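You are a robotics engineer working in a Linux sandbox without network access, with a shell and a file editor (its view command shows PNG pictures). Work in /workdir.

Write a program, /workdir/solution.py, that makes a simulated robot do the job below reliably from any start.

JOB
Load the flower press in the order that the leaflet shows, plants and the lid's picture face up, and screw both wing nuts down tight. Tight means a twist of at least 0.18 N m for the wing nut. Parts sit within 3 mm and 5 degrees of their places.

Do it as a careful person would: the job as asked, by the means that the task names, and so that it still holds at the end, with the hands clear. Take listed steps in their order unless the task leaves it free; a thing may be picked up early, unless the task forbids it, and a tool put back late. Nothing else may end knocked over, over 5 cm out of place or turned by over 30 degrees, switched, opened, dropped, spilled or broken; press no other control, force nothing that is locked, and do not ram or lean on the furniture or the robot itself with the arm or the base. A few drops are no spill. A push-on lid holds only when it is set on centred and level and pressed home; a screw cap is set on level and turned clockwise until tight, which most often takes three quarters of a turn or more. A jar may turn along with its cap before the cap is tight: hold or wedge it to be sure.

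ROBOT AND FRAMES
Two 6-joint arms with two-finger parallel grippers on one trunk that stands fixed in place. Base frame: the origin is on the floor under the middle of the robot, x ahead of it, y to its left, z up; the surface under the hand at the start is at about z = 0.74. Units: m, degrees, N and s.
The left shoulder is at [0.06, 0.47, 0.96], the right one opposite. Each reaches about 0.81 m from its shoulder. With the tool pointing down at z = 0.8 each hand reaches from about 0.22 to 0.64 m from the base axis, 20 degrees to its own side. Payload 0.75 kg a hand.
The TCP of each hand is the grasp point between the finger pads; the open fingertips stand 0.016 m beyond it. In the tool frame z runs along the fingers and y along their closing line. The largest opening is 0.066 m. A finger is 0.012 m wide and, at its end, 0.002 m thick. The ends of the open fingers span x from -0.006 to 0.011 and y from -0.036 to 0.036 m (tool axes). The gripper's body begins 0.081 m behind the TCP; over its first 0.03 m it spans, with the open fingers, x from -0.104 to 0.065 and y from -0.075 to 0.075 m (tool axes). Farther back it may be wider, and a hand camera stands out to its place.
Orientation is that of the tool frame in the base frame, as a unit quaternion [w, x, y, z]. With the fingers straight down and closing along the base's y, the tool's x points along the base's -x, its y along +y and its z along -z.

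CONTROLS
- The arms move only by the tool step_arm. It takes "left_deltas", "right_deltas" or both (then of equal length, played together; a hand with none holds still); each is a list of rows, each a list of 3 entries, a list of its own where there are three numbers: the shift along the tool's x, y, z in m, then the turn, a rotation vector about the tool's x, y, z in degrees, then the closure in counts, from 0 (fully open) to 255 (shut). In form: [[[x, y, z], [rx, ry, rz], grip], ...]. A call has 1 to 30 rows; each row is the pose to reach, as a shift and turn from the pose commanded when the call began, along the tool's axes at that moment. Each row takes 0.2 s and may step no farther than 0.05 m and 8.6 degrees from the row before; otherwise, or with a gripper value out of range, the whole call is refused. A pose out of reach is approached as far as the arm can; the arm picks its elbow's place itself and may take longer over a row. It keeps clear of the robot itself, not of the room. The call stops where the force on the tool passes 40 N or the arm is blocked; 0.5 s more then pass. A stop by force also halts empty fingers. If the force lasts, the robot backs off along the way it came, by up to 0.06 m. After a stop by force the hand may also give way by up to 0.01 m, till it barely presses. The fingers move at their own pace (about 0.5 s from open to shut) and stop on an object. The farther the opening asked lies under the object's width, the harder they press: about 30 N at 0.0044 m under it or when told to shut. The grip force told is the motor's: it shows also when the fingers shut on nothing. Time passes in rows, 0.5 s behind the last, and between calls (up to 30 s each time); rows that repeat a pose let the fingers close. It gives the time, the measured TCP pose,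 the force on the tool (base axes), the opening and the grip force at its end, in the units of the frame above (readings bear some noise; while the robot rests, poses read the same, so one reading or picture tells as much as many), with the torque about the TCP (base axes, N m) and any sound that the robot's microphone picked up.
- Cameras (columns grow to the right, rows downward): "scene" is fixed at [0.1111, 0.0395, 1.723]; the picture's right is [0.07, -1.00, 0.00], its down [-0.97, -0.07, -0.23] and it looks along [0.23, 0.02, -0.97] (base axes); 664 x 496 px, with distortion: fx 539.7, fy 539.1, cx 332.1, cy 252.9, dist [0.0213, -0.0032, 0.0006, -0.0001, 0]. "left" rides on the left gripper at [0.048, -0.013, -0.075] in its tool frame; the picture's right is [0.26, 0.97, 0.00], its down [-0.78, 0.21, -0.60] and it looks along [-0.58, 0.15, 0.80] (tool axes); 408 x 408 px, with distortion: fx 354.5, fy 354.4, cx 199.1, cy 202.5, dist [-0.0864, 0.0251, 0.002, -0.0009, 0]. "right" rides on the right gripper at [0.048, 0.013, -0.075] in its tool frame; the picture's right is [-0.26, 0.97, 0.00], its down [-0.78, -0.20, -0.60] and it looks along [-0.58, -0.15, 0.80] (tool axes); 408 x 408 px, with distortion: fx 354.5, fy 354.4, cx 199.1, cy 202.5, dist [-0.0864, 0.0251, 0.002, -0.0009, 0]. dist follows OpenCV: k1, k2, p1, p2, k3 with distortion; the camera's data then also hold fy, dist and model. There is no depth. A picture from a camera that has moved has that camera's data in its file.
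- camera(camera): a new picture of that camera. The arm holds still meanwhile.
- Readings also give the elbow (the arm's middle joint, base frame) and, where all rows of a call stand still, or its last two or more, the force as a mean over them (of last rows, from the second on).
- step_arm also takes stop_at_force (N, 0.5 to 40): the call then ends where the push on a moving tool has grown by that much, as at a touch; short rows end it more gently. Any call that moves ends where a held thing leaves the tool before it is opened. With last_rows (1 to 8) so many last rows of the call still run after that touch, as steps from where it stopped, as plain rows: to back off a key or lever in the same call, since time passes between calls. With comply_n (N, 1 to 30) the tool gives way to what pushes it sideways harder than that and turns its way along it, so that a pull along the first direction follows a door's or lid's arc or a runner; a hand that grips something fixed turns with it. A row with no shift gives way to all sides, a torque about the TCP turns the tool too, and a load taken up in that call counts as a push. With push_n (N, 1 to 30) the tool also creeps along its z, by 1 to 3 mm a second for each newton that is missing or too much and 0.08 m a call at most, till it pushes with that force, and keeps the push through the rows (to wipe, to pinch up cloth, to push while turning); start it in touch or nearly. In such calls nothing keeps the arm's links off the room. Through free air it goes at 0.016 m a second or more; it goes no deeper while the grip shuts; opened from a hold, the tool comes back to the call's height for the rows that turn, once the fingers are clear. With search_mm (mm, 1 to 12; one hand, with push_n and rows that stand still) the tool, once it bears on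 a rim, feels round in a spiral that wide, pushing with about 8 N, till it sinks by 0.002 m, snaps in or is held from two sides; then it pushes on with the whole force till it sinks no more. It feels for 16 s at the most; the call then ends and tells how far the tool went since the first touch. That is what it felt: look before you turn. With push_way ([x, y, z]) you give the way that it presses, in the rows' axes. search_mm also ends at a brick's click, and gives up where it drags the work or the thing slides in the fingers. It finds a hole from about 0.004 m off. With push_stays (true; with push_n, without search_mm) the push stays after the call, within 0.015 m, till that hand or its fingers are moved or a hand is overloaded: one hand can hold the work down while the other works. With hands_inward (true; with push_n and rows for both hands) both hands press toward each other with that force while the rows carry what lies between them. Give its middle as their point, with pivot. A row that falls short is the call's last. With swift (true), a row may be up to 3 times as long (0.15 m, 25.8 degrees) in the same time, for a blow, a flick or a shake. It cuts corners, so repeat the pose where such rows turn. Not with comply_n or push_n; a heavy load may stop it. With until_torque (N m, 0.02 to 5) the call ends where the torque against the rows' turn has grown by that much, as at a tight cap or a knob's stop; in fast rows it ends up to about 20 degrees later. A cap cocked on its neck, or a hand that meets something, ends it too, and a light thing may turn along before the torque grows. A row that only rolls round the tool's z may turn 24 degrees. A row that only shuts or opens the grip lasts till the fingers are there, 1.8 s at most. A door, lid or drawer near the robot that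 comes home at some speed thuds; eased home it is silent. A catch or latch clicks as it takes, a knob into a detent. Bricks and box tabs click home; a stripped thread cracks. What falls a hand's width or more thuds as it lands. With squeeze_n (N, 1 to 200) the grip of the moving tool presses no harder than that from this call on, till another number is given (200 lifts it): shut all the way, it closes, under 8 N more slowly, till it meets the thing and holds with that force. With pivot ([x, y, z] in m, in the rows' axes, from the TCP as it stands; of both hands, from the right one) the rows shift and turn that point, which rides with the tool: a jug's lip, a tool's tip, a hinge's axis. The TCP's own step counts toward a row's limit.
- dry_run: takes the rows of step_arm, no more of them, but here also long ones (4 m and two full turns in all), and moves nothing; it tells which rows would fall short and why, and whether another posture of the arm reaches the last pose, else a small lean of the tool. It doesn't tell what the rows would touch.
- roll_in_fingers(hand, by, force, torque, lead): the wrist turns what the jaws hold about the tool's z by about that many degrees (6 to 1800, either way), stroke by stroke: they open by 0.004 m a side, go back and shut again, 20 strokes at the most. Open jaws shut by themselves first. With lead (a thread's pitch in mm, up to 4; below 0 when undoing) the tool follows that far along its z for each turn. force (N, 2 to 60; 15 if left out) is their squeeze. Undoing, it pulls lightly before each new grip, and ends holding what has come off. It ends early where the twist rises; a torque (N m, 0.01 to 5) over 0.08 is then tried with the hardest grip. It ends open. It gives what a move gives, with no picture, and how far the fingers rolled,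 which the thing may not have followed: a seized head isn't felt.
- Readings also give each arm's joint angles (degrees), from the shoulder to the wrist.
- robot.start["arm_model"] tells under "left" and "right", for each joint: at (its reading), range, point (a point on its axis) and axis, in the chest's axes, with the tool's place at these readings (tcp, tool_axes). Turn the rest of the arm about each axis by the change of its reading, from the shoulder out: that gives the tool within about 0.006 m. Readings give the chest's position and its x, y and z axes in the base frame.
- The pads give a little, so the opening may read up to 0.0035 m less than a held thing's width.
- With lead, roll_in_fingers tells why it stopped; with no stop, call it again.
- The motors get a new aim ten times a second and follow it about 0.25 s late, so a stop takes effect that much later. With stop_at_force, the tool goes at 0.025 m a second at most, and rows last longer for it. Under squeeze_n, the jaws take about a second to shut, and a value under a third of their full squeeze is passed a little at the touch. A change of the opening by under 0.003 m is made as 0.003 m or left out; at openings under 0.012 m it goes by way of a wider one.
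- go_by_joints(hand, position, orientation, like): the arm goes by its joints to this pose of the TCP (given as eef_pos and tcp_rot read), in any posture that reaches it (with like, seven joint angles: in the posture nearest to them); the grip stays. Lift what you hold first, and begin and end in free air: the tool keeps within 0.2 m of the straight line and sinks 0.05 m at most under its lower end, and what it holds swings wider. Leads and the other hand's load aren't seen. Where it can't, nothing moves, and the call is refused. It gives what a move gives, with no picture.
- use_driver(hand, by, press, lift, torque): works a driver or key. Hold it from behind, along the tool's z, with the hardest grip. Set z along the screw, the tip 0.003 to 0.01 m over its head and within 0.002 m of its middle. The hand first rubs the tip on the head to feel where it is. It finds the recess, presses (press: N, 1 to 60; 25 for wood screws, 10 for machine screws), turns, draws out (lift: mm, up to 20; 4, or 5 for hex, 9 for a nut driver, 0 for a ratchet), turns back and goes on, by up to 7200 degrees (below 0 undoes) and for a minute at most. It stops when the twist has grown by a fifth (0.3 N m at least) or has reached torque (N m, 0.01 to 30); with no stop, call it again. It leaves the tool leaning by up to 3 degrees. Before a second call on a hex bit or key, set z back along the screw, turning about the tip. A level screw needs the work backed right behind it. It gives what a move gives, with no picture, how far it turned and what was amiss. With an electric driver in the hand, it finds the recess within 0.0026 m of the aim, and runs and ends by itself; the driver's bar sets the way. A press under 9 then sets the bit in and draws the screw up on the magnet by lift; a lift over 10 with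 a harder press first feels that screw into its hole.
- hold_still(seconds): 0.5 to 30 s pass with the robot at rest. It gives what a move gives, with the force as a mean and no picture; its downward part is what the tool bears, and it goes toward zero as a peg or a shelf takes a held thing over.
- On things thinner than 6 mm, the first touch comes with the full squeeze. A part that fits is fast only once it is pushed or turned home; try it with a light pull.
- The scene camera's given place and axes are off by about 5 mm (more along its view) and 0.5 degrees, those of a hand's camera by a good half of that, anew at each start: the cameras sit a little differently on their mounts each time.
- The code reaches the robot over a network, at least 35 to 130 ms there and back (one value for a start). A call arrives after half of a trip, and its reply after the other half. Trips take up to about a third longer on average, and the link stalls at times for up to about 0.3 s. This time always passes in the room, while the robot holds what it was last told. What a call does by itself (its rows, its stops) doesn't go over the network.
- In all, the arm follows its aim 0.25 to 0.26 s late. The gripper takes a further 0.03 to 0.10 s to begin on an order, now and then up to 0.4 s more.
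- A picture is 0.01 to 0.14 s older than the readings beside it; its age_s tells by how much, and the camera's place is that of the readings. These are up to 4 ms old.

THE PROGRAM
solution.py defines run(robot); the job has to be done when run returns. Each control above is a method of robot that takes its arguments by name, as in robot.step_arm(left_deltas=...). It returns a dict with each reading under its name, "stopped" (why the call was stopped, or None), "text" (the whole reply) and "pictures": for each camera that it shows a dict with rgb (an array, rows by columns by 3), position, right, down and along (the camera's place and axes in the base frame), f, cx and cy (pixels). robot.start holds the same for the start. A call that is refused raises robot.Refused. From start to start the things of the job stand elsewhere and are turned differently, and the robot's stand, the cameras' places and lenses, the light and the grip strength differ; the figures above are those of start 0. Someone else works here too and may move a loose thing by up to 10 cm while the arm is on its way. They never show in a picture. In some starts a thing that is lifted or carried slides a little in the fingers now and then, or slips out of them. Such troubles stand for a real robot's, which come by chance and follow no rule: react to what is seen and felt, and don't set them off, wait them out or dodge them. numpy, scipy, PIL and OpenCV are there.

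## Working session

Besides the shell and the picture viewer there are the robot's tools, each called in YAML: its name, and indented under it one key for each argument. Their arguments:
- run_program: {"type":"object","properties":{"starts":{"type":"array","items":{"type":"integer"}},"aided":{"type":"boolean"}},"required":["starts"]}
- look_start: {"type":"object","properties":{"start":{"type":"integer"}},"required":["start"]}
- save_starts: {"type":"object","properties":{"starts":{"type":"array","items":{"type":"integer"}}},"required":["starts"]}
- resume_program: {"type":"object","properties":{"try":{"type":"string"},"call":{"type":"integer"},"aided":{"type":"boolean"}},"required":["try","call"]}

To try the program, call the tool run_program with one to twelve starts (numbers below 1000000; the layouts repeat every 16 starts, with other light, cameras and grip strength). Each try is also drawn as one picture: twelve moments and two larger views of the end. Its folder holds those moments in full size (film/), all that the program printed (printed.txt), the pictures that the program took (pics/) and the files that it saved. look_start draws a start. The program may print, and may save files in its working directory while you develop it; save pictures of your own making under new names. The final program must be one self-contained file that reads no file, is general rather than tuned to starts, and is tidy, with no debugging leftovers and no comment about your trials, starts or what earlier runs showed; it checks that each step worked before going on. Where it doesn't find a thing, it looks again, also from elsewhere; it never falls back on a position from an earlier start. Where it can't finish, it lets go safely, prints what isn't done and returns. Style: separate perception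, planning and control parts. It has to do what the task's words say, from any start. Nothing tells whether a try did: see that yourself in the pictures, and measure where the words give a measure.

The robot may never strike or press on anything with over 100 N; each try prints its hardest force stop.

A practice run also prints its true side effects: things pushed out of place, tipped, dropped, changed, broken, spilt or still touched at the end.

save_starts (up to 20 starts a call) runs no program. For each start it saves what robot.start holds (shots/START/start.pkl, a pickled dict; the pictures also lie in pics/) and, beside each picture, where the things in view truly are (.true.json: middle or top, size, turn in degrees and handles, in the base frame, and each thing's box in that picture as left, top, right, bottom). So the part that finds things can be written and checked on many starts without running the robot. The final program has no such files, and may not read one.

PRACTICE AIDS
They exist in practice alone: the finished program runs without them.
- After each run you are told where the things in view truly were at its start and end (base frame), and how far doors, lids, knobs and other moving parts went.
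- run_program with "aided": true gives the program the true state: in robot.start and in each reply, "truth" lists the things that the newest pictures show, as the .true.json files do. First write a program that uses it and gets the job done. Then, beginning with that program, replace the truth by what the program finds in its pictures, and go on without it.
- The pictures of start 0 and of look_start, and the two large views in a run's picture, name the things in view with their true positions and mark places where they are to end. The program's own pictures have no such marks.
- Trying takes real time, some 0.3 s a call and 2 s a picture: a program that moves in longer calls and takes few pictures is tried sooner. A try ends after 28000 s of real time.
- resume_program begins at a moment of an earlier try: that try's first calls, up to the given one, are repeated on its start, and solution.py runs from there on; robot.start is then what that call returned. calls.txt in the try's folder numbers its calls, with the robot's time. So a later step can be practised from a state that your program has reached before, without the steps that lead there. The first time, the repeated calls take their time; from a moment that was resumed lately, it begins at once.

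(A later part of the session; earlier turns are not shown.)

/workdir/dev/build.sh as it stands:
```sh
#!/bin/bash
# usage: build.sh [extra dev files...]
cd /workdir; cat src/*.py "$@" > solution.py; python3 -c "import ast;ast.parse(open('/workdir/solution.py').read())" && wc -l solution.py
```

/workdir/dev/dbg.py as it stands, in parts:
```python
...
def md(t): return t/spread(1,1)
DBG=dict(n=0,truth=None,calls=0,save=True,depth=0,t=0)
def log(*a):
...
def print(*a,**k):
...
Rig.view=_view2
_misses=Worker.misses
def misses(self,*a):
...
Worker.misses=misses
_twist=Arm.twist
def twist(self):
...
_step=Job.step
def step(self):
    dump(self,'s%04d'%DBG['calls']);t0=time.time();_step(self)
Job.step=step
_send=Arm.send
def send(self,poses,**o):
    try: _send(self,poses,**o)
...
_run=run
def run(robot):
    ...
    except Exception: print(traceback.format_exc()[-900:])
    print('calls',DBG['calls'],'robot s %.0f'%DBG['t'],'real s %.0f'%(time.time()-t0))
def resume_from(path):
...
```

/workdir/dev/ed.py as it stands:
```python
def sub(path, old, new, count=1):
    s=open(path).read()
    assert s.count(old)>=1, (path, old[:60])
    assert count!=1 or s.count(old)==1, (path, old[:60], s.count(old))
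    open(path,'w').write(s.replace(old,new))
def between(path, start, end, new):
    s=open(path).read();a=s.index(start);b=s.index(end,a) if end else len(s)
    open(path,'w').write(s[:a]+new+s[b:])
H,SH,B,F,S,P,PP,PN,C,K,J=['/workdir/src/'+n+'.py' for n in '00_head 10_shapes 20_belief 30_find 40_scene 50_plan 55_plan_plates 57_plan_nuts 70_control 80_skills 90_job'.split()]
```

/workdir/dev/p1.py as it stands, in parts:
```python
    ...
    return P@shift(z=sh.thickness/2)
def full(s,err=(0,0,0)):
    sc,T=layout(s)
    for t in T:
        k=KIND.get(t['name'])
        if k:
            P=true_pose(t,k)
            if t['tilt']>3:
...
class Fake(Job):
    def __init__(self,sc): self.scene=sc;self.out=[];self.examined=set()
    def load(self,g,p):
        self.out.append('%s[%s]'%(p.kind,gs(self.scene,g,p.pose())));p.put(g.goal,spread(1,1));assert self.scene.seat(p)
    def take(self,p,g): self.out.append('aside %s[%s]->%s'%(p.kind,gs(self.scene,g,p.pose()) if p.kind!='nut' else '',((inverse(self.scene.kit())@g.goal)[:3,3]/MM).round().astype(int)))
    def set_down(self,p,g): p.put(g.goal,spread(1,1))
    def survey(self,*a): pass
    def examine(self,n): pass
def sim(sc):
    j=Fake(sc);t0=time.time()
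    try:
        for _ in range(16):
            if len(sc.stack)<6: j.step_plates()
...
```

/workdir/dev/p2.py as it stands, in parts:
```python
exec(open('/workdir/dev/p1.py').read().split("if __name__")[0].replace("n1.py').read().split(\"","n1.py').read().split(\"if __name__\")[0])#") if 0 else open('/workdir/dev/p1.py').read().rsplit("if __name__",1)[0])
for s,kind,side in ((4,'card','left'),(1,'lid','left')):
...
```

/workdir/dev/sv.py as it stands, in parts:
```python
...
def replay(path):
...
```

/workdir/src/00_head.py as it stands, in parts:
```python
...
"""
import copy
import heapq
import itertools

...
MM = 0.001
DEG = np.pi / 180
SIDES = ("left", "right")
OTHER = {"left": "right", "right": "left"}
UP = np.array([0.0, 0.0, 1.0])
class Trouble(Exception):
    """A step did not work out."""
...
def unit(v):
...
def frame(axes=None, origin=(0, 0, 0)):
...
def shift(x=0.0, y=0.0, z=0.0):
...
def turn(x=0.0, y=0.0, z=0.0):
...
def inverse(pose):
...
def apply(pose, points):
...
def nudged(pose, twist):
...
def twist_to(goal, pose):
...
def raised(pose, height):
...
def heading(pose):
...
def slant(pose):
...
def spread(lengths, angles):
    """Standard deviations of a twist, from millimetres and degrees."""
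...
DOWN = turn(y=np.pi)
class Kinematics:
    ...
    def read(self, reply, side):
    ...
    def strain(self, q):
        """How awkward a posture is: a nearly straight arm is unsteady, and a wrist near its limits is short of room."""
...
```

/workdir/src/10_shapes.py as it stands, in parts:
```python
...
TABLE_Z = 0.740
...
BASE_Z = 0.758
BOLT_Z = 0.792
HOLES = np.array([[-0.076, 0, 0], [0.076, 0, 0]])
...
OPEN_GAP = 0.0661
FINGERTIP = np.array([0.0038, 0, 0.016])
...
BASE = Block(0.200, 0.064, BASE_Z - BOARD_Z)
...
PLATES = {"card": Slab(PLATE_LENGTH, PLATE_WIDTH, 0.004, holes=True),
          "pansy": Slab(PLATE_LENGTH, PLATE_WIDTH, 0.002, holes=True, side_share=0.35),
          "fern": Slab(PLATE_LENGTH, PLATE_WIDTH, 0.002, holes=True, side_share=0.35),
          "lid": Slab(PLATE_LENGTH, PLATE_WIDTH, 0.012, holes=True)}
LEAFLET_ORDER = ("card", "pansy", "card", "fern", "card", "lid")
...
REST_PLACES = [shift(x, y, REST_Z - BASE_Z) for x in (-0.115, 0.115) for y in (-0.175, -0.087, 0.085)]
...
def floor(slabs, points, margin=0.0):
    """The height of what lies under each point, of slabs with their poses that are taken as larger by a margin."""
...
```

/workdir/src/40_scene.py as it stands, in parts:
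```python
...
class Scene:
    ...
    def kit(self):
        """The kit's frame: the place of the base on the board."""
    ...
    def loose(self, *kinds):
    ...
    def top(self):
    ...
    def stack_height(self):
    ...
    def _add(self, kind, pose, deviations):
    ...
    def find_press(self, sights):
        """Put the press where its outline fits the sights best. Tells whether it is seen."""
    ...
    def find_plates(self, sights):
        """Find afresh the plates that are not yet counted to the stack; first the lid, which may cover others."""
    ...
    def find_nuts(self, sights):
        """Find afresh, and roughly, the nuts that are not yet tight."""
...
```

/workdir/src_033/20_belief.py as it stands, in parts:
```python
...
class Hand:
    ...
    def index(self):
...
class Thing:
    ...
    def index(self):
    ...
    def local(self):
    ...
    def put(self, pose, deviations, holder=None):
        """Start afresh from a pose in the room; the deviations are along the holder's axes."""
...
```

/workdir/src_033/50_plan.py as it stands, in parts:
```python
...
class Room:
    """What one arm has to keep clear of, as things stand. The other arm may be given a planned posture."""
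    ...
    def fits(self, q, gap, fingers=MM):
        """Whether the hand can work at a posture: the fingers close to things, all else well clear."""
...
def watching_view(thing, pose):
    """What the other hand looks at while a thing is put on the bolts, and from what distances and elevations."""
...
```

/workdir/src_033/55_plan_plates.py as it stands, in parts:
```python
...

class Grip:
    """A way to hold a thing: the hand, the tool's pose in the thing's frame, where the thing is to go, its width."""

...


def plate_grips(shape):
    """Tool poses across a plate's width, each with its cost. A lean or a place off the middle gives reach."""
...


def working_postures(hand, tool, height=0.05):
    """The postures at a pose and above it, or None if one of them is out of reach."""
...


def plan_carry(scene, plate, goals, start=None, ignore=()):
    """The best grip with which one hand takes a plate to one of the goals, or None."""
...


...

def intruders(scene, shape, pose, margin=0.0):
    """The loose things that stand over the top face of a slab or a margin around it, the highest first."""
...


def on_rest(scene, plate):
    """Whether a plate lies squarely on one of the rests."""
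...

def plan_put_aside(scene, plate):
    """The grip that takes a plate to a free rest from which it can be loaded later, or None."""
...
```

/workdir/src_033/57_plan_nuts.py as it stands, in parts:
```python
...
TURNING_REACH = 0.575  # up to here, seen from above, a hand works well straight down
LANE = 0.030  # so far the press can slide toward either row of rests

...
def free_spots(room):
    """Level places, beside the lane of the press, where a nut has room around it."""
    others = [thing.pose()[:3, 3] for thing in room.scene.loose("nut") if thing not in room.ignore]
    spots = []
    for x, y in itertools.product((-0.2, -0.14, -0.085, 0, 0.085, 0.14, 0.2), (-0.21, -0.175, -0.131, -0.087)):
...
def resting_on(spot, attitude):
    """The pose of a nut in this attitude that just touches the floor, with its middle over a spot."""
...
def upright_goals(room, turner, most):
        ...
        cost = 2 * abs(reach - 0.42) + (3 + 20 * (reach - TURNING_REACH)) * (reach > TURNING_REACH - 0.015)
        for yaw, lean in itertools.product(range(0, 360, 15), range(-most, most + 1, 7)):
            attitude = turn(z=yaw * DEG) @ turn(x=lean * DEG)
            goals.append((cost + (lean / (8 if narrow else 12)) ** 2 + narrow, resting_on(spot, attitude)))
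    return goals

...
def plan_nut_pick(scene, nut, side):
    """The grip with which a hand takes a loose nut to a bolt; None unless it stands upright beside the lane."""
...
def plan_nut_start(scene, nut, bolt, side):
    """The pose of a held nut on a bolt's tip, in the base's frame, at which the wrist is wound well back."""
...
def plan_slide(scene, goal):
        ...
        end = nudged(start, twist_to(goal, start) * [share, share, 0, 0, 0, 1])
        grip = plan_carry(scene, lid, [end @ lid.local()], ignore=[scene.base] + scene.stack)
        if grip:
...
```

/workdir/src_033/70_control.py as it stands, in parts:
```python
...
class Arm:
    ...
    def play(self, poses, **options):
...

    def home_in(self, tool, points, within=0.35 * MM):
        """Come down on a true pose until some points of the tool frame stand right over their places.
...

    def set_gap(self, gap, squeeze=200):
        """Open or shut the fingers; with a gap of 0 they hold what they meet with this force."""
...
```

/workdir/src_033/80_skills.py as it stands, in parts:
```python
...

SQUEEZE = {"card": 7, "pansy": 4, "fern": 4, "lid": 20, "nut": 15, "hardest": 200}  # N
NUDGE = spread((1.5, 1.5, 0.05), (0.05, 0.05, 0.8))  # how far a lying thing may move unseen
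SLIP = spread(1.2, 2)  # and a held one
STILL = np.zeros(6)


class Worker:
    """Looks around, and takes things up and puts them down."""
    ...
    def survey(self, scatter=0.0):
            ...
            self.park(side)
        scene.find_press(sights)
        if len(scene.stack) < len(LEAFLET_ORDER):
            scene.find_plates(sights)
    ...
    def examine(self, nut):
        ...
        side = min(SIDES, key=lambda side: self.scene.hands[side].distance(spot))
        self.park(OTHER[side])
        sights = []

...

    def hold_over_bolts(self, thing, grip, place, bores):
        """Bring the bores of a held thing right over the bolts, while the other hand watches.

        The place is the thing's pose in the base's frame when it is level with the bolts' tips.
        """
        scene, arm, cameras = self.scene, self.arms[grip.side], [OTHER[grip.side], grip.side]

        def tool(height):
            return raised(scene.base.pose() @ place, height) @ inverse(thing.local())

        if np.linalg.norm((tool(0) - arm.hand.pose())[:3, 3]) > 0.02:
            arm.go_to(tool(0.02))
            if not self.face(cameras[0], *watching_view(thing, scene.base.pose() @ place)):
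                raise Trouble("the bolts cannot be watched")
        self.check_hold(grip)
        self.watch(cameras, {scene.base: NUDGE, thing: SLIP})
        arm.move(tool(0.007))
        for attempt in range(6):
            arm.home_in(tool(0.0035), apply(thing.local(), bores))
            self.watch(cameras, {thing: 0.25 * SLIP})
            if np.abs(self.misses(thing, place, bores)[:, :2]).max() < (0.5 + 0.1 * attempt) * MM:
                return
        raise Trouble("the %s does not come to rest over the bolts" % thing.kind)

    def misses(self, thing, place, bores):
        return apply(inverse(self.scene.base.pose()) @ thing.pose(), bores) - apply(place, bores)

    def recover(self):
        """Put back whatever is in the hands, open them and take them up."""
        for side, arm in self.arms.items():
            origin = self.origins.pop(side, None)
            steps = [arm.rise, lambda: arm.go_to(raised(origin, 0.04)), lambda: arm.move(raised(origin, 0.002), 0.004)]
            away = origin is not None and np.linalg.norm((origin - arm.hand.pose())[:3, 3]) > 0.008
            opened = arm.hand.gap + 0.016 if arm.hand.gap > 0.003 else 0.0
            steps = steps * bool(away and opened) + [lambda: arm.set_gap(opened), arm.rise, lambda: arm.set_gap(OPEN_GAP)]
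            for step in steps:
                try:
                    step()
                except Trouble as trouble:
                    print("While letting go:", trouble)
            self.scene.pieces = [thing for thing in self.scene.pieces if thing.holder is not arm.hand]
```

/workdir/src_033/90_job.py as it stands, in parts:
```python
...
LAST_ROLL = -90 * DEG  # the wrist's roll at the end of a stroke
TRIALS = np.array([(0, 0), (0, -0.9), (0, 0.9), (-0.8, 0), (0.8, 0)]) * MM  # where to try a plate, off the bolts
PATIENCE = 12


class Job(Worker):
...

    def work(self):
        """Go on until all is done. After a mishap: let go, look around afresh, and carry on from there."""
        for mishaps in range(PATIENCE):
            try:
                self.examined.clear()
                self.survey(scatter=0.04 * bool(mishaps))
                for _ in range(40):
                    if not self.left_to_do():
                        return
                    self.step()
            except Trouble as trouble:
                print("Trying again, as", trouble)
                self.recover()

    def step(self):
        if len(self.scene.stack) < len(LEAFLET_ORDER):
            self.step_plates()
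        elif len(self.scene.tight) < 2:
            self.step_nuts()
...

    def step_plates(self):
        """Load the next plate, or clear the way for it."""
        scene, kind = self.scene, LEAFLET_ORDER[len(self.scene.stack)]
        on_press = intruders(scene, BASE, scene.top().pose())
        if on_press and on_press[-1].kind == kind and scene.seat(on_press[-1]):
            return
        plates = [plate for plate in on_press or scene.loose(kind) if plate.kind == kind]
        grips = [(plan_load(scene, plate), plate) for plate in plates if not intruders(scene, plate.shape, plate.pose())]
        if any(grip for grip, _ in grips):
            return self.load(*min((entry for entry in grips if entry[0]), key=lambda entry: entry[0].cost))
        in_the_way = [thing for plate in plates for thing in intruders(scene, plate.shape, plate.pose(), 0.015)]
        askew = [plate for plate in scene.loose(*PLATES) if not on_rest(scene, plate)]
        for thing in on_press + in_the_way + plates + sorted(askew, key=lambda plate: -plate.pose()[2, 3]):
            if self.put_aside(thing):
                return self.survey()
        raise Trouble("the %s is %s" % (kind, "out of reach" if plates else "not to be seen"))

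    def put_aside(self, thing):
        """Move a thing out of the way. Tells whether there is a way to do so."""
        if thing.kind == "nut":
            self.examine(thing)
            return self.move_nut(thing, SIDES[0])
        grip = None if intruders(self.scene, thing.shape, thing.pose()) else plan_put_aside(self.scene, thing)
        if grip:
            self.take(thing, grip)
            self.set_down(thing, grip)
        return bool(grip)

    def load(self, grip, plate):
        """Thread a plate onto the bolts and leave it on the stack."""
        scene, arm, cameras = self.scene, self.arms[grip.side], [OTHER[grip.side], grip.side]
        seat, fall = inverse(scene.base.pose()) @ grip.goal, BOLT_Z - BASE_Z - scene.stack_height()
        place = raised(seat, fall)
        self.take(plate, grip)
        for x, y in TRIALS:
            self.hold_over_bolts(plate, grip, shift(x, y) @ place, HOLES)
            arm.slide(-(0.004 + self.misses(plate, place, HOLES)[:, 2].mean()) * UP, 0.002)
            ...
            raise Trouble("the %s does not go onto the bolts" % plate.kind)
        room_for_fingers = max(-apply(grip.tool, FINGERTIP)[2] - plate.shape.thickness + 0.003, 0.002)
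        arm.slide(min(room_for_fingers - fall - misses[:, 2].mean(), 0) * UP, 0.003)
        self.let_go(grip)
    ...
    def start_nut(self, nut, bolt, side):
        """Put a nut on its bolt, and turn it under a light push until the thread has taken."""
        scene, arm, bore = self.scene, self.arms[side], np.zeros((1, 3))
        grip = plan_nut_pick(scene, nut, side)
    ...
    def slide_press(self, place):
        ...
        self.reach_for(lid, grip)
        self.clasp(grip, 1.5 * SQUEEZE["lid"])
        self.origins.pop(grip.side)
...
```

```bash
cd /workdir; python3 - <<'EOF'
exec(open('/workdir/dev/ed.py').read())
between(PP,'def plate_grips(shape):','def working_postures','''def plate_grips(shape, care):
    """Tool poses across a plate's width, each with its cost.

    A lean or a place off the middle gives reach, and costs the more, the more care the plate needs at its goal.
    """
    thick = shape.thickness > 0.008
    depths = [(0.010, 0), (0.007, 1), (0.004, 4)] if thick else [
        (shape.thickness + extra, cost) for extra, cost in ((0.004, 0), (0.002, 1.5), (-0.0002, 5))]
    for lean, offset, half_turn, (depth, cost) in itertools.product(range(-56, 57, 8), range(-75, 76, 15),
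                                                                    (0, np.pi), depths):
        tip = shift(offset * MM, 0, 0.0058 * abs(np.sin(lean * DEG)) - depth)
        yield (cost + care * ((lean / 28) ** 2 + (offset / (22 if thick else 45)) ** 2),
               tip @ turn(y=lean * DEG) @ turn(z=half_turn) @ DOWN @ frame(origin=-FINGERTIP))


''')
between(PP,'def plan_carry(scene','def intruders(','''def plan_carry(scene, plate, goals, start=None, ignore=(), care=1.0):
    """The best grip with which one hand takes a plate to one of the goals, or None. Each goal comes with a cost."""
    options, start = [], plate.pose() if start is None else start
    for side, hand in scene.hands.items():
        for cost, tool in plate_grips(plate.shape, care):
            picking = working_postures(hand, start @ tool)
            if picking:
                options.append((cost + 0.5 * hand.kinematics.strain(picking[0]), len(options), side, tool, picking, None))
    heapq.heapify(options)
    rooms = {side: Room(scene, side, ignore=[plate, *ignore], other_arm=False) for side in SIDES}
    number = itertools.count(len(options))
    while options:
        cost, _, side, tool, postures, goal = heapq.heappop(options)
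        room, on_surface = rooms[side], -plate.shape.thickness < apply(tool, FINGERTIP)[2] and plate.kind != "lid"
        if goal is not None:
            if room.fits(postures[0], OPEN_GAP, 0):
                return Grip(side, tool, goal, cost=cost)
        elif room.fits(postures[0], OPEN_GAP, -0.7 * MM if on_surface else MM) and room.fits(postures[1], OPEN_GAP):
            for extra, goal in goals:
                placing = working_postures(room.hand, raised(goal @ tool, 0.004))
                if placing:
                    extra += (0.5 + care) * room.hand.kinematics.strain(placing[0])
                    heapq.heappush(options, (cost + extra, next(number), side, tool, placing, goal))
    return None


def plan_load(scene, plate, start=None):
    """The grip that takes a plate onto the stack. Blotters keep their direction; cards and the lid have none."""
    seat = scene.base.pose() @ shift(z=scene.stack_height() + plate.shape.thickness)
    return plan_carry(scene, plate, [(0, seat)] + [(0, seat @ turn(z=np.pi))] * (plate.kind in ("card", "lid")), start)


''')
between(PP,'def plan_put_aside(',None,'''def lay_bys(scene, plate):
    """Free level poses in which a plate can wait, each with its cost.

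    They lie on a rest or across two; the lid, which is thick enough to be taken from there, may lie on the table.
    """
    places = [(0, place) for place in REST_PLACES] + [(0.5, shift(0, *place[1:3, 3])) for place in REST_PLACES[:3]]
    places += [(1.5, shift(x, y, TABLE_Z - BASE_Z) @ turn(z=np.pi / 2))
               for x in (-0.29, 0.29) for y in (-0.11, -0.03) if plate.kind == "lid"]
    all_seen = len(scene.loose(*PLATES)) + len(scene.stack) == len(LEAFLET_ORDER)
    for cost, place in places:
        spot = scene.kit() @ place
        there = np.linalg.norm((spot - plate.pose())[:2, 3]) < 0.01 and slant(plate.pose()) < DEG
        press = apply(inverse(spot) @ scene.base.pose(), BASE.rim)
        taken = set(intruders(scene, plate.shape, raised(spot, -0.012), 0.008)) - ({plate} if all_seen else set())
        if not (there or taken or np.all(np.abs(press[:, :2]) < (0.095, 0.042), 1).any()):
            yield cost, spot @ shift(z=plate.shape.thickness)


def plan_put_aside(scene, plate):
    """The grip that takes a plate to a lay-by, or None. Its cost includes that of loading the plate from there."""
    plans = []
    for cost, pose in lay_bys(scene, plate):
        goals = [pose, pose @ turn(z=np.pi)]
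        for group in [[goal] for goal in goals] if plate.kind in ("pansy", "fern") else [goals]:
            first = plan_carry(scene, plate, [(cost, goal) for goal in group], care=0.4)
            if first:
                second = plan_load(scene, plate, first.goal)
                first.cost += second.cost if second else UNLOADABLE
                plans.append(first)
    return min(plans, key=lambda grip: grip.cost, default=None)
''')
sub(PP,'''class Grip:''','''UNLOADABLE = 50.0  # the cost of a place from which no hand can load a plate


class Grip:''')
sub(PN,'plan_carry(scene, lid, [end @ lid.local()], ignore=[scene.base] + scene.stack)','plan_carry(scene, lid, [(0, end @ lid.local())], ignore=[scene.base] + scene.stack)')

between(J,'    def step_plates(self):','    def load(self','''    def step_plates(self):
        """Load the next plate, or clear the way for it, or move it to where it is easier to load from."""
        scene, kind = self.scene, LEAFLET_ORDER[len(self.scene.stack)]
        on_press = intruders(scene, BASE, scene.top().pose())
        if on_press and on_press[-1].kind == kind and scene.seat(on_press[-1]):
            return None
        plates = [plate for plate in on_press or scene.loose(kind) if plate.kind == kind]
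        free = [plate for plate in plates if not intruders(scene, plate.shape, plate.pose())]
        grips = {plate: plan_load(scene, plate) for plate in free}
        costs = {plate: grip.cost if grip else UNLOADABLE for plate, grip in grips.items()}
        plate = min(free, key=costs.get, default=None)
        if plate and costs[plate] > AWKWARD and self.put_aside(plate, costs[plate]):
            return self.survey()
        if plate and grips[plate]:
            return self.load(grips[plate], plate)
        in_the_way = [thing for plate in plates for thing in intruders(scene, plate.shape, plate.pose(), 0.015)]
        askew = [plate for plate in scene.loose(*PLATES) if not on_rest(scene, plate)]
        for thing in on_press + in_the_way + sorted(askew, key=lambda plate: -plate.pose()[2, 3]):
            if self.put_aside(thing):
                return self.survey()
        raise Trouble("the %s is %s" % (kind, "out of reach" if plates else "not to be seen"))

    def put_aside(self, thing, limit=np.inf):
        """Move a thing to a free place. Tells whether there is a way to do so that costs less than a limit."""
        if thing.kind == "nut":
            self.examine(thing)
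            return self.move_nut(thing, SIDES[0])
        grip = None if intruders(self.scene, thing.shape, thing.pose()) else plan_put_aside(self.scene, thing)
        if not grip or grip.cost >= limit:
            return False
        self.take(thing, grip)
        self.set_down(thing, grip)
        return True

''')
sub(J,'PATIENCE = 12\n','AWKWARD = 4.5  # the cost of a grip from which on a hand-over by way of a lay-by is considered\nPATIENCE = 6  # so many mishaps in a row are borne\n')
EOF
cat >> dev/p1.py <<'EOF'
EOF
python3 - <<'EOF'
s=open('/workdir/dev/p1.py').read()
s=s.replace("def full(s,err=(0,0,0)):\n","def full(s,err=(0,0,0)):\n    if s in (5,8):\n        exec(open('/workdir/dev/sv.py').read().split('_f=Scene')[0],globals());sc,si,T=replay('/workdir/runs/033_start%d/survey0000.pkl'%s);sc.find_plates(si);sc.find_nuts(si)\n        for h in sc.hands.values(): h.kinematics.limits[:,1]+=np.array([-2,2])*DEG\n        return sc\n")
s=s.replace("    def survey(self,*a): pass\n","    def survey(self,*a):\n        sc=self.scene\n        if len(sc.loose(*PLATES))+len(sc.stack)<6: sc._add('fern',sc.kit()@REST_PLACES[4]@shift(z=.002),spread(1,1))\n        for p in sc.loose('fern','pansy'):\n            if slant(p.pose())>.05 and not intruders(sc,p.shape,p.pose()): p.put(shift(*p.pose()[:2,3],.757)@turn(z=heading(p.pose())),spread(1,1))\n")
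open('/workdir/dev/p1.py','w').write(s)
EOF
export OMP_NUM_THREADS=1 OPENBLAS_NUM_THREADS=1
(python3 dev/p1.py 0 1 2 3 4 5 6 7 > /tmp/a.txt 2>&1 & python3 dev/p1.py 8 9 10 11 12 13 14 15 > /tmp/b.txt 2>&1; wait); cat /tmp/a.txt /tmp/b.txt
```

```text
0 card[l l0 x0 d8 e109/65 c1.0] aside lid[l l0 x0 d10 e68/109 c1.6]->[-115  -87    9] pansy[l l8 x0 d5 e78/73 c1.0] card[l l0 x0 d8 e124/65 c1.0] fern[l l8 x0 d5 e62/73 c1.1] card[l l8 x0 d7 e70/73 c1.0] lid[l l0 x0 d10 e109/65 c1.0] 31s
1 card[l l0 x0 d8 e106/62 c1.1] pansy[l l8 x0 d5 e85/69 c1.1] card[l l0 x0 d8 e123/62 c1.1] fern[l l8 x0 d5 e65/69 c1.1] card[l l8 x0 d7 e57/69 c1.2] aside lid[l l40 x-45 d6 e40/118 c4.7]->[-115  -87    9] lid[l l8 x0 d9 e109/69 c1.1] 26s
2 card[l l16 x-15 d6 e102/55 c1.9] pansy[l l16 x-15 d4 e68/55 c1.9] card[l l16 x-15 d6 e120/55 c2.0] fern[l l24 x-15 d4 e56/63 c2.2] card[l l16 x-15 d6 e47/55 c2.2] aside lid[r l48 x15 d6 e46/118 c4.5]->[ 115 -175    9] lid[l l16 x0 d8 e63/49 c2.1] 35s
3 card[l l0 x0 d8 e109/65 c1.0] pansy[l l8 x0 d5 e78/73 c1.0] card[l l0 x0 d8 e124/65 c1.0] fern[l l8 x0 d5 e62/73 c1.1] card[l l8 x0 d7 e69/73 c1.0] lid[l l40 x-15 d6 e43/96 c4.0] 11s
4 card[l l24 x-30 d6 e95/45 c3.3] aside lid[l l24 x15 d8 e51/94 c5.0]->[-115  -87    9] pansy[l l24 x-30 d4 e71/45 c3.3] card[l l24 x-30 d6 e116/45 c3.3] fern[l l32 x-15 d3 e49/49 c3.5] card[l l40 x-45 d4 e40/62 c5.0] lid[l l32 x0 d7 e95/44 c3.5] 63s
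5 card[l l0 x0 d8 e116/77 c0.8] pansy[l l0 x0 d6 e84/77 c0.8] card[l l0 x0 d8 e72/77 c0.9] aside lid[r l8 x0 d9 e83/68 c1.5]->[ 115 -175    9] fern[l l0 x0 d6 e67/76 c0.9] card[l l0 x0 d8 e131/76 c0.9] lid[l l0 x0 d10 e84/76 c0.8] 34s
Traceback (most recent call last):
  File "/workdir/dev/p1.py", line 46, in <module>
    for s in map(int,sys.argv[1:]): print(s,sim(full(s)),flush=True)
                                                ~~~~^^^
  File "/workdir/dev/p1.py", line 14, in full
    P=true_pose(t,k)
  File "/workdir/dev/p1.py", line 3, in true_pose
    sh=PLATES[kind];P=shift(*t['centre'])@turn(z=t['yaw']*DEG)
       ~~~~~~^^^^^^
KeyError: 'base'
8 card[l l8 x0 d7 e106/63 c1.2] aside lid[r l0 x0 d10 e92/76 c14.8]->[290 -30  -6] pansy[l l8 x0 d5 e75/63 c1.2] card[l l8 x0 d7 e124/63 c1.3] fern[l l8 x-15 d5 e60/67 c1.3] card[l l8 x0 d7 e55/63 c1.4] aside lid[r l8 x0 d9 e84/73 c1.8]->[ 115 -175    9] lid[l l8 x0 d9 e75/63 c1.2] 88s
Traceback (most recent call last):
  File "/workdir/dev/p1.py", line 46, in <module>
    for s in map(int,sys.argv[1:]): print(s,sim(full(s)),flush=True)
                                                ~~~~^^^
  File "/workdir/dev/p1.py", line 14, in full
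    P=true_pose(t,k)
  File "/workdir/dev/p1.py", line 3, in true_pose
    sh=PLATES[kind];P=shift(*t['centre'])@turn(z=t['yaw']*DEG)
       ~~~~~~^^^^^^
KeyError: 'base'
```

```bash
cd /workdir; python3 - <<'EOF'
exec(open('/workdir/dev/ed.py').read())
between(PP,'def plate_grips(shape, care):','def working_postures','''@functools.lru_cache(None)
def plate_grips(shape, care):
    """Tool poses across a plate's width, each with its cost, the cheapest first.

    A lean or a place off the middle gives reach, and costs the more, the more care the plate needs at its goal.
    """
    thick, grips = shape.thickness > 0.008, []
    depths = [(0.010, 0), (0.007, 1), (0.004, 4)] if thick else [
        (shape.thickness + extra, cost) for extra, cost in ((0.004, 0), (0.002, 1.5), (-0.0002, 5))]
    for lean, offset, half_turn, (depth, cost) in itertools.product(range(-56, 57, 8), range(-75, 76, 15),
                                                                    (0, np.pi), depths):
        tip = shift(offset * MM, 0, 0.0058 * abs(np.sin(lean * DEG)) - depth)
        grips.append((cost + care * ((lean / 28) ** 2 + (offset / (22 if thick else 45)) ** 2),
                      tip @ turn(y=lean * DEG) @ turn(z=half_turn) @ DOWN @ frame(origin=-FINGERTIP)))
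    return sorted(grips, key=lambda grip: grip[0])


''')
between(PP,'def plan_carry(scene','def plan_load(','''def plan_carry(scene, plate, goals, start=None, ignore=(), care=1.0):
    """The best grip with which one hand takes a plate to one of the goals, or None. Each goal comes with a cost."""
    best, least, start = None, np.inf, plate.pose() if start is None else start
    rooms = [Room(scene, side, ignore=[plate, *ignore], other_arm=False) for side in SIDES]
    for (cost, tool), room in itertools.product(plate_grips(plate.shape, care), rooms):
        if not goals or cost + min(extra for extra, _ in goals) > least:
            break
        picking, strain = working_postures(room.hand, start @ tool), room.hand.kinematics.strain
        on_surface = plate.kind != "lid" and apply(tool, FINGERTIP)[2] > -plate.shape.thickness
        placings = [(working_postures(room.hand, raised(goal @ tool, 0.004)), goal, cost + extra)
                    for extra, goal in goals if picking and cost + extra < least]
        placings = [(total + 0.5 * strain(picking[0]) + (0.5 + care) * strain(placing[0]), placing[0], goal)
                    for placing, goal, total in placings if placing]
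        placings = sorted((entry for entry in placings if entry[0] < least), key=lambda entry: entry[0])
        if placings and room.fits(picking[0], OPEN_GAP, -0.7 * MM if on_surface else MM) \\
                and room.fits(picking[1], OPEN_GAP):
            for total, q, goal in placings:
                if total < least and room.fits(q, OPEN_GAP, 0):
                    best, least = Grip(room.side, tool, goal, cost=total), total
    return best


''')
between(PP,'def plan_put_aside(',None,'''def plan_put_aside(scene, plate):
    """The grip that takes a plate to a lay-by, or None. Its cost includes that of loading the plate from there."""
    goals = []
    for (cost, pose), half_turn in itertools.product(lay_bys(scene, plate), (0, np.pi)):
        onward = plan_load(scene, plate, pose @ turn(z=half_turn))
        goals.append((cost + (onward.cost if onward else UNLOADABLE), pose @ turn(z=half_turn)))
    return plan_carry(scene, plate, goals, care=0.4)
''')
sub(H,'import copy\n','import copy\nimport functools\n')
s=open('/workdir/dev/p1.py').read().replace("if k:\n","if k in PLATES:\n");open('/workdir/dev/p1.py','w').write(s)
EOF
export OMP_NUM_THREADS=1 OPENBLAS_NUM_THREADS=1
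(python3 dev/p1.py 0 1 2 3 4 5 6 7 > /tmp/a.txt 2>&1 & python3 dev/p1.py 8 9 10 11 12 13 14 15 > /tmp/b.txt 2>&1; wait); cat /tmp/a.txt /tmp/b.txt
```

```text
0 card[l l0 x0 d8 e109/65 c1.0] aside lid[l l0 x0 d10 e68/109 c1.6]->[-115  -87    9] pansy[l l8 x0 d5 e78/73 c1.0] card[l l0 x0 d8 e124/65 c1.0] fern[l l8 x0 d5 e62/73 c1.1] card[l l8 x0 d7 e70/73 c1.0] lid[l l0 x0 d10 e109/65 c1.0] 4s
1 card[l l0 x0 d8 e106/62 c1.1] pansy[l l8 x0 d5 e85/69 c1.1] card[l l0 x0 d8 e123/62 c1.1] fern[l l8 x0 d5 e65/69 c1.1] card[l l8 x0 d7 e57/69 c1.2] aside lid[l l40 x-45 d6 e40/118 c4.7]->[-115  -87    9] lid[l l8 x0 d9 e109/69 c1.1] 8s
2 card[l l16 x-15 d6 e102/55 c1.9] pansy[l l16 x-15 d4 e68/55 c1.9] card[l l16 x-15 d6 e120/55 c2.0] fern[l l24 x-15 d4 e56/63 c2.2] card[l l16 x-15 d6 e47/55 c2.2] aside lid[r l48 x15 d6 e46/118 c4.5]->[ 115 -175    9] lid[l l16 x0 d8 e63/49 c2.1] 8s
3 card[l l0 x0 d8 e109/65 c1.0] pansy[l l8 x0 d5 e78/73 c1.0] card[l l0 x0 d8 e124/65 c1.0] fern[l l8 x0 d5 e62/73 c1.1] card[l l8 x0 d7 e69/73 c1.0] lid[l l40 x-15 d6 e43/96 c4.0] 2s
4 card[l l24 x-30 d6 e95/45 c3.3] aside lid[l l24 x15 d8 e51/94 c5.0]->[-115  -87    9] pansy[l l24 x-30 d4 e71/45 c3.3] card[l l24 x-30 d6 e116/45 c3.3] fern[l l32 x-15 d3 e49/49 c3.5] card[l l40 x-45 d4 e40/62 c5.0] lid[l l32 x0 d7 e95/44 c3.5] 14s
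5 card[l l0 x0 d8 e116/77 c0.8] pansy[l l0 x0 d6 e84/77 c0.8] card[l l0 x0 d8 e72/77 c0.9] aside lid[r l8 x0 d9 e83/68 c1.5]->[ 115 -175    9] fern[l l0 x0 d6 e67/76 c0.9] card[l l0 x0 d8 e131/76 c0.9] lid[l l0 x0 d10 e84/76 c0.8] 4s
6 card[l l0 x0 d8 e111/73 c0.9] pansy[l l0 x0 d6 e90/73 c0.9] card[l l0 x0 d8 e129/73 c0.9] fern[l l0 x0 d6 e71/73 c0.9] card[l l0 x0 d8 e60/73 c1.0] lid[l l32 x-15 d7 e40/91 c3.3] 1s
7 card[l l8 x-15 d7 e105/61 c1.4] aside lid[l l8 x0 d9 e65/103 c2.0]->[-115  -87    9] pansy[l l8 x-15 d5 e75/61 c1.4] card[l l8 x-15 d7 e123/61 c1.4] fern[l l8 x-15 d5 e53/61 c1.5] card[l l8 x-15 d7 e52/61 c1.6] lid[l l8 x0 d9 e103/56 c1.4] 6s
8 card[l l8 x0 d7 e106/63 c1.2] aside lid[r l0 x0 d10 e92/76 c14.8]->[290 -30  -6] pansy[l l8 x0 d5 e75/63 c1.2] card[l l8 x0 d7 e124/63 c1.3] fern[l l8 x-15 d5 e60/67 c1.3] card[l l8 x0 d7 e55/63 c1.4] aside lid[r l8 x0 d9 e84/73 c1.8]->[ 115 -175    9] lid[l l8 x0 d9 e75/63 c1.2] 15s
9 card[l l16 x-15 d6 e102/55 c1.9] pansy[l l16 x-15 d4 e68/55 c1.9] card[l l16 x-15 d6 e120/55 c2.0] fern[l l24 x-15 d4 e57/63 c2.2] card[l l16 x-15 d6 e47/55 c2.2] aside lid[r l48 x15 d6 e46/118 c4.5]->[ 115 -175    9] lid[l l16 x0 d8 e63/49 c2.1] 7s
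10 card[l l0 x0 d8 e109/65 c1.0] pansy[l l8 x0 d5 e78/73 c1.0] card[l l0 x0 d8 e124/65 c1.0] fern[l l8 x0 d5 e62/73 c1.1] card[l l8 x0 d7 e69/73 c1.0] lid[l l40 x-15 d6 e43/96 c4.0] 2s
11 card[l l16 x-15 d6 e102/55 c1.9] pansy[l l16 x-15 d4 e68/55 c1.9] card[l l16 x-15 d6 e120/55 c2.0] fern[l l24 x-15 d4 e57/63 c2.2] card[l l16 x-15 d6 e47/55 c2.2] aside lid[r l48 x15 d6 e46/118 c4.5]->[ 115 -175    9] lid[l l16 x0 d8 e63/49 c2.1] 10s
12 card[l l8 x-15 d7 e101/53 c1.6] aside lid[l l40 x0 d6 e42/113 c3.6]->[-115  -87    9] pansy[l l16 x-15 d4 e75/62 c1.6] card[l l8 x-15 d7 e119/53 c1.7] fern[l l16 x-15 d4 e54/62 c1.8] card[l l16 x-15 d6 e55/62 c1.8] lid[l l16 x0 d8 e104/58 c1.6] 6s
13 card[l l16 x-15 d6 e102/55 c1.9] pansy[l l16 x-15 d4 e78/55 c1.9] card[l l16 x-15 d6 e120/55 c2.0] fern[l l16 x-15 d4 e59/55 c2.0] card[l l16 x-15 d6 e47/55 c2.2] aside lid[r l0 x0 d10 e86/82 c2.6]->[ 115 -175    9] lid[l l16 x0 d8 e63/49 c2.1] 8s
14 card[l l0 x0 d8 e79/87 c0.8] pansy[l l0 x0 d6 e97/87 c0.7] card[l l0 x0 d8 e122/87 c0.8] fern[l l0 x0 d6 e82/87 c0.7] card[l l8 x0 d7 e135/81 c0.8] lid[l l16 x0 d8 e37/75 c2.0] 1s
15 card[l l8 x0 d7 e102/61 c1.3] aside lid[l l0 x0 d10 e75/99 c1.8]->[-115  -87    9] pansy[l l8 x0 d5 e87/61 c1.2] card[l l8 x0 d7 e122/61 c1.3] fern[l l8 x0 d5 e65/61 c1.3] card[l l8 x-15 d7 e38/64 c2.0] lid[l l8 x0 d9 e102/61 c1.3] 5s
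```

```bash
cd /workdir; python3 - <<'EOF'
exec(open('/workdir/dev/ed.py').read())
between(C,'    def home_in(self','    def set_gap(','''    def way_down(self):
        """The step for each unit of height on the line along which the tool is lowered, and the directions out from
        the shoulder and across. The line slants, so that every big joint has to turn and none of them sticks."""
        outward = unit((self.hand.pose()[:3, 3] - self.kinematics.shoulder) * [1, 1, 0])
        return UP - 0.3 * outward, outward, np.cross(UP, outward)

    def off_aim(self, misses):
        """How badly some points miss their places, as a share of what friction lets be expected."""
        line, outward, across = self.way_down()
        level = misses - np.outer(misses[:, 2], line)
        return max(np.hypot(level @ outward / 0.75, level @ across / 0.5).max(), np.abs(misses[:, 2]).max() / 1.7) / MM

    def home_in(self, tool, points):
        """Come down the slanted line onto a true pose, until some points of the tool frame stand at their places.

        Friction leaves the joints the same way behind after the same approach, so each approach corrects the last.
        """
        line, _, across = self.way_down()
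        approach = [0.020 * line + aside * across for aside in (0.007, 0.007, 0.002)]
        approach += [height * line for height in np.linspace(0.020, 0, 6)]
        for attempt in range(8):
            error = twist_to(tool, self.hand.pose())
            misses = apply(tool, points) - apply(self.hand.pose(), points)
            if attempt and self.off_aim(misses) < 0.7 + 0.1 * attempt:
                return
            askew = self.off_aim(misses - misses.mean(0)) > 0.65 or np.linalg.norm(error[3:]) > 1.5 * DEG
            change = self.as_commanded(error) if askew else self.as_commanded(np.r_[misses.mean(0), 0, 0, 0])
            change *= np.repeat([1, askew], 3) * (1.0 if np.abs(misses).max() > 1.5 * MM else 0.6)
            start, goal = raised(self.command, 0.012), nudged(self.command, change)
            if askew:
                self.play([start, raised(goal, 0.016)])
            self.play([raised(goal, 0.016) if askew else start] + [frame(origin=offset) @ goal for offset in approach])

''')
between(K,'    def hold_over_bolts(','    def recover(','''    def hold_over_bolts(self, thing, grip, place, bores):
        """Bring the bores of a held thing to just above the bolts, on the line down, while the other hand watches.

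        The place is the thing's pose in the base's frame when it is level with the bolts' tips.
        """
        scene, arm, cameras = self.scene, self.arms[grip.side], [grip.side, OTHER[grip.side]]

        def tool(height):
            line, outward, _ = arm.way_down()
            return frame(origin=height * line - 0.3 * MM * outward) @ scene.base.pose() @ place @ inverse(thing.local())

        if np.linalg.norm((tool(0) - arm.hand.pose())[:3, 3]) > 0.035:
            arm.go_to(raised(tool(0), 0.02))
            if not self.face(cameras[1], *watching_view(thing, scene.base.pose() @ place)):
                raise Trouble("the bolts cannot be watched")
        self.check_hold(grip)
        self.watch(cameras, {scene.base: NUDGE, thing: SLIP})
        arm.move(tool(0.012))
        arm.slide(-(0.012 - HOVER) * arm.way_down()[0])
        for attempt in range(6):
            arm.home_in(tool(HOVER), apply(thing.local(), bores))
            self.watch(cameras, {thing: 0.25 * SLIP})
            misses = apply(thing.pose(), bores) - apply(tool(HOVER) @ thing.local(), bores)
            if arm.off_aim(misses) < 1.15 + 0.15 * attempt:
                return
        raise Trouble("the %s does not come to rest over the bolts" % thing.kind)

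    def thread(self, thing, grip, place, bores, depth, gone_on):
        """Lower the bores of a held thing by a depth over the bolts' tips, and try again until their offsets from
        the tips tell that it has gone on. Gives these offsets."""
        scene, arm = self.scene, self.arms[grip.side]

        def offsets():
            return apply(inverse(scene.base.pose()) @ thing.pose(), bores) - apply(place, bores)

        for x, y in TRIALS:
            self.hold_over_bolts(thing, grip, shift(x, y) @ place, bores)
            arm.slide(-(depth + offsets()[:, 2].mean()) * arm.way_down()[0], 0.003)
            self.watch([grip.side, OTHER[grip.side]], {thing: SLIP, scene.base: 0.4 * NUDGE})
            if gone_on(offsets()):
                return offsets()
            arm.play([frame(origin=0.008 * arm.way_down()[0]) @ raised(arm.command, rise) for rise in (0, 0.012)])
        raise Trouble("the %s does not go onto the bolts" % thing.kind)

''')
sub(K,'STILL = np.zeros(6)\n','''STILL = np.zeros(6)
HOVER = 0.0035  # how high over the bolts' tips a thing is aimed
TRIALS = np.array([(0, 0), (0, 0), (0, -0.7), (0, 0.7), (-0.7, 0), (0.7, 0)]) * MM  # and how far off them
''')
sub(K,'"lid": 20,','"lid": 30,')
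sub(J,'TRIALS = np.array([(0, 0), (0, -0.9), (0, 0.9), (-0.8, 0), (0.8, 0)]) * MM  # where to try a plate, off the bolts\n','')
sub(J,'self.clasp(grip, 1.5 * SQUEEZE["lid"])','self.clasp(grip, SQUEEZE["lid"])')
between(J,'    def load(self','        room_for_fingers','''    def load(self, grip, plate):
        """Thread a plate onto the bolts and leave it on the stack."""
        scene, arm, cameras = self.scene, self.arms[grip.side], [OTHER[grip.side], grip.side]
        seat, fall = inverse(scene.base.pose()) @ grip.goal, BOLT_Z - BASE_Z - scene.stack_height()
        self.take(plate, grip)
        offsets = self.thread(plate, grip, raised(seat, fall), HOLES, 0.004,
                              lambda at: at[:, 2].max() < -1.2 * MM and np.abs(at[:, :2]).max() < 2.2 * MM)
''')
sub(J,'- fall - misses[:, 2].mean(), 0)','- fall - offsets[:, 2].mean(), 0)')
between(J,'        scene, arm, bore = self.scene','        self.park(OTHER[side])\n        arm.swing','''        scene, arm, grip = self.scene, self.arms[side], plan_nut_pick(self.scene, nut, side)
        self.take(nut, grip)
        self.thread(nut, grip, plan_nut_start(scene, nut, bolt, side), np.zeros((1, 3)), 0.0025,
                    lambda at: np.linalg.norm(at[0, :2]) < 1.3 * MM)
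''')
between(J,'    def work(self):','    def step(self):','''    def work(self):
        """Go on until all is done. After a mishap: let go, look around afresh, and carry on from there."""
        mishaps = []
        while mishaps[-PATIENCE:] != [self.left_to_do()] * PATIENCE:
            try:
                self.examined.clear()
                self.survey(scatter=0.04 * bool(mishaps))
                for _ in range(40):
                    if not self.left_to_do():
                        return
                    self.step()
                raise Trouble("the work does not get on")
            except Trouble as trouble:
                print("Trying again, as", trouble)
                mishaps.append(self.left_to_do())
                self.recover()

''')
sub(K,'''        scene.find_press(sights)
        if len''','''        if not scene.find_press(sights):
            raise Trouble("the press is not to be seen")
        if len''')
# nuts
sub(PN,'''        for yaw, lean in itertools.product(range(0, 360, 15), range(-most, most + 1, 7)):
            attitude = turn(z=yaw * DEG) @ turn(x=lean * DEG)
            goals.append((cost + (lean / (8 if narrow else 12)) ** 2 + narrow, resting_on(spot, attitude)))
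''','''        for yaw in np.arange(0, 360, 15) * DEG:
            if floor(room.slabs, spot + apply(turn(z=yaw), FINGER_ROOM)).max() < spot[2] + 3 * MM:
                goals += [(cost + (lean / (8 if narrow else 12)) ** 2 + narrow,
                           resting_on(spot, turn(z=yaw) @ turn(x=lean * DEG))) for lean in range(-most, most + 1, 7)]
''')
sub(PN,'LANE = 0.030','FINGER_ROOM = np.array([(x, y, 0) for x in (-0.031, 0.031) for y in (-0.011, 0, 0.011)])  # around an upright nut\nLANE = 0.030')
sub(PN,'''    others = [thing.pose()[:3, 3] for thing in room.scene.loose("nut") if thing not in room.ignore]
    spots = []''','''    others = [thing.pose()[:3, 3] for thing in room.scene.loose("nut") if thing not in room.ignore]
    spots = []''')
s=open('/workdir/dev/dbg.py').read()
a=s.index('_misses=Worker.misses');b=s.index('_twist=Arm.twist')
s=s[:a]+'''_thread=Worker.thread
def thread(self,thing,grip,place,bores,depth,gone_on):
    def g(at):
        r=gone_on(at);log('AT',at.ravel()/MM,r);return r
    return _thread(self,thing,grip,place,bores,depth,g)
Worker.thread=thread
_off=Arm.off_aim
def off_aim(self,m):
    r=_off(self,m);import sys
    if sys._getframe(1).f_code.co_name=='hold_over_bolts' or abs(m.mean(0)).max()>1e-9:
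        l,o,a=self.way_down();log('miss' if sys._getframe(1).f_code.co_name=='hold_over_bolts' else '  aim',np.c_[(m-np.outer(m[:,2],l))@o,(m-np.outer(m[:,2],l))@a,m[:,2]].ravel()/MM,'%.2f'%r)
    return r
Arm.off_aim=off_aim
'''+s[b:]
s=s.replace("""    t0=time.time()
    try: _run(robot)
    except Exception: print(traceback.format_exc()[-900:])
""","""    import cProfile;t0=time.time();pr=cProfile.Profile() if DBG.get('prof') else None
    if pr: pr.enable()
    try: _run(robot)
    except Exception: print(traceback.format_exc()[-900:])
    if pr: pr.disable();pr.dump_stats('prof.out')
""").replace("'real s %.0f'%(time.time()-t0))","'real s %.0f'%(time.time()-t0),'cpu %.0f'%time.process_time())")
open('/workdir/dev/dbg.py','w').write(s)
EOF
export OMP_NUM_THREADS=1 OPENBLAS_NUM_THREADS=1
(python3 dev/n1.py nuts > /tmp/a.txt 2>&1 & python3 dev/n1.py turn > /tmp/b.txt 2>&1; wait); cat /tmp/a.txt /tmp/b.txt
```

```text
0 tilt 97 l: | l w40 m2.4 pick 36 place 54 rest 6 [   1. -209.  -11.] OK 2.5s
0 tilt 112 l: | r w40 m4.5 pick 12 place 34 rest 89 [ 10. -87.  -4.] | l w40 m1.7 pick 36 place 53 rest 6 [   0. -209.  -11.] OK 18.7s
1 tilt 95 l: | l w40 m1.3 pick 15 place 62 rest 20 [-144.  -87.   -0.] OK 2.0s
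1 tilt 96 l: | r w40 m2.0 pick 48 place 41 rest 6 [   1. -176.  -11.] OK 2.3s
2 tilt 94 l: | l w40 m-0.2 pick 24 place 56 rest 13 [-202.  -87.  -10.] OK 2.4s
2 tilt 94 r: | r w40 m2.4 pick 37 place 51 rest 6 [ 199. -176.  -11.] OK 2.1s
4 tilt 93 l: | l w40 m2.8 pick 0 place 11 rest 89 [  10. -210.   -4.] | l w40 m1.7 pick 36 place 53 rest 6 [-201. -131.  -11.] OK 11.0s
4 tilt 114 r: | r w40 m4.7 pick 6 place 30 rest 89 [ 135. -201.   -4.] | r w40 m1.9 pick 42 place 40 rest 13 [ 198. -211.  -10.] OK 8.3s
5 tilt 113 l: | l w40 m3.8 pick 36 place 56 rest 20 [-204.  -87.   -9.] OK 1.8s
5 tilt 94 l: | r w40 m0.8 pick 12 place 4 rest 89 [  95. -131.   -4.] | l w40 m1.8 pick 24 place 51 rest 20 [  1. -90.  -9.] OK 13.9s
6 tilt 115 l: | l w40 m3.4 pick 36 place 58 rest 20 [-204.  -87.   -9.] OK 1.9s
6 tilt 94 l: | r w40 m1.3 pick 11 place 5 rest 89 [ 209. -170.   -4.] | r w40 m2.1 pick 18 place 57 rest 20 [  88. -174.   -0.] OK 18.7s
8 tilt 113 l: | l w40 m3.9 pick 18 place 5 rest 89 [   5. -122.   -4.] | l w40 m1.8 pick 24 place 51 rest 20 [   1. -207.   -9.] OK 8.3s
8 tilt 95 l: | r w40 m2.6 pick 31 place 51 rest 13 [   1. -133.  -10.] OK 2.5s
9 tilt 127 l: | l w40 m2.9 pick 24 place 13 rest 89 [  10. -210.   -4.] | l w40 m1.7 pick 36 place 53 rest 6 [-201.  -87.  -11.] OK 13.2s
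9 tilt 98 r: | r w12 m-14.8 pick 13 place 0 rest 89 [195. -78.  -4.] | r w40 m0.6 pick 18 place 57 rest 20 [ 203. -174.   -9.] OK 8.7s
13 tilt 95 l: | l w40 m1.5 pick 36 place 52 rest 6 [-201.  -87.  -11.] OK 2.3s
13 tilt 95 r: | r w40 m1.8 pick 24 place 51 rest 20 [ 203. -176.   -9.] OK 2.5s
14 tilt 130 l: | l w40 m3.5 pick 26 place 17 rest 89 [ 145. -122.   -4.] | l w40 m1.9 pick 36 place 46 rest 13 [-202.  -87.  -10.] OK 11.3s
14 tilt 117 l: | l w40 m3.7 pick 36 place 60 rest 20 [  82. -172.   -0.] OK 2.2s
15 tilt 98 l: | l w40 m1.0 pick 11 place 8 rest 89 [  9. -82.  -4.] | l w40 m1.7 pick 36 place 53 rest 6 [   0. -176.  -11.] OK 12.2s
0 | l [-0.03 -0.01] r0.460 (l lean0 x0 [-0.03 -0.01]) | l [-0.03 -0.01] r0.560 (l lean0 x0 [-0.03 -0.01])
1 | l [-0.02 -0.03] r0.469 (l lean0 x0 [-0.02 -0.03]) | l [-0.02 -0.03] r0.557 (l lean0 x0 [-0.02 -0.03])
2 | l [0. 0.] r0.560 | r [ 0.08 -0.03] r0.555 (l lean32 x0 [ 0.08 -0.03])
3 | l [-0.03 -0.01] r0.460 (l lean0 x0 [-0.03 -0.01]) | l [-0.03 -0.01] r0.560 (l lean0 x0 [-0.03 -0.01])
4 | l [-0.03 -0.03] r0.558 (l lean32 x0 [-0.03 -0.03]) | r [ 0.13 -0.03] r0.564 (l lean48 x-30 [ 0.13 -0.03])
5 | l [0. 0.] r0.462 | l [0. 0.] r0.556
6 | l [0. 0.] r0.484 | l [0. 0.] r0.561
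7 | l [-0.07 -0.03] r0.469 (l lean8 x0 [-0.07 -0.03]) | l [-0.07 -0.03] r0.557 (l lean8 x0 [-0.07 -0.03])
8 | l [-0.06 -0.03] r0.467 (l lean8 x0 [-0.06 -0.03]) | l [-0.06 -0.03] r0.556 (l lean8 x0 [-0.06 -0.03])
9 | l [0. 0.] r0.559 | r [ 0.08 -0.03] r0.555 (l lean32 x0 [ 0.08 -0.03])
10 | l [-0.03 -0.01] r0.460 (l lean0 x0 [-0.03 -0.01]) | l [-0.03 -0.01] r0.560 (l lean0 x0 [-0.03 -0.01])
11 | l [0. 0.] r0.559 | r [ 0.08 -0.03] r0.555 (l lean32 x0 [ 0.08 -0.03])
12 | l [0. 0.] r0.544 | r [ 0.09 -0.03] r0.558 (l lean24 x0 [ 0.09 -0.03])
13 | l [0. 0.] r0.559 | r [ 0.08 -0.03] r0.556 (l lean32 x0 [ 0.08 -0.03])
14 | l [0. 0.] r0.438 | l [0. 0.] r0.522
15 | l [-0.03 -0.03] r0.491 (l lean8 x0 [-0.03 -0.03]) | l [-0.03 -0.03] r0.559 (l lean8 x0 [-0.03 -0.03])
```

```bash
cd /workdir; python3 - <<'EOF'
exec(open('/workdir/dev/ed.py').read())
sub(K,'''        arm.move(tool(0.012))
        arm.slide(-(0.012 - HOVER) * arm.way_down()[0])
''','''        arm.move(tool(HOVER + 0.003), 0.005)
''')
sub(K,'''            arm.go_to(raised(tool(0), 0.02))
''','''            arm.go_to(tool(0.024))
''')
sub(K,'''            line, outward, _ = arm.way_down()
            return frame(origin=height * line - 0.3 * MM * outward) @ scene.base.pose() @ place @ inverse(thing.local())
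''','''            level = scene.base.pose() @ place @ inverse(thing.local())
            line, outward, _ = arm.way_down(level)
            return frame(origin=height * line - 0.3 * MM * outward) @ level
''')
sub(C,'''    def way_down(self):''','''    def way_down(self, tool=None):''')
sub(C,'''        outward = unit((self.hand.pose()[:3, 3] - self.kinematics.shoulder) * [1, 1, 0])
        return UP''','''        outward = unit(((self.command if tool is None else tool)[:3, 3] - self.kinematics.shoulder) * [1, 1, 0])
        return UP''')
EOF
sed -i 's/^DBG=dict(n=0,/DBG=dict(prof=True,n=0,/' dev/dbg.py; dev/build.sh dev/dbg.py; python3 -c "exec(open('/workdir/solution.py').read())"
```

```text
2673 solution.py
```

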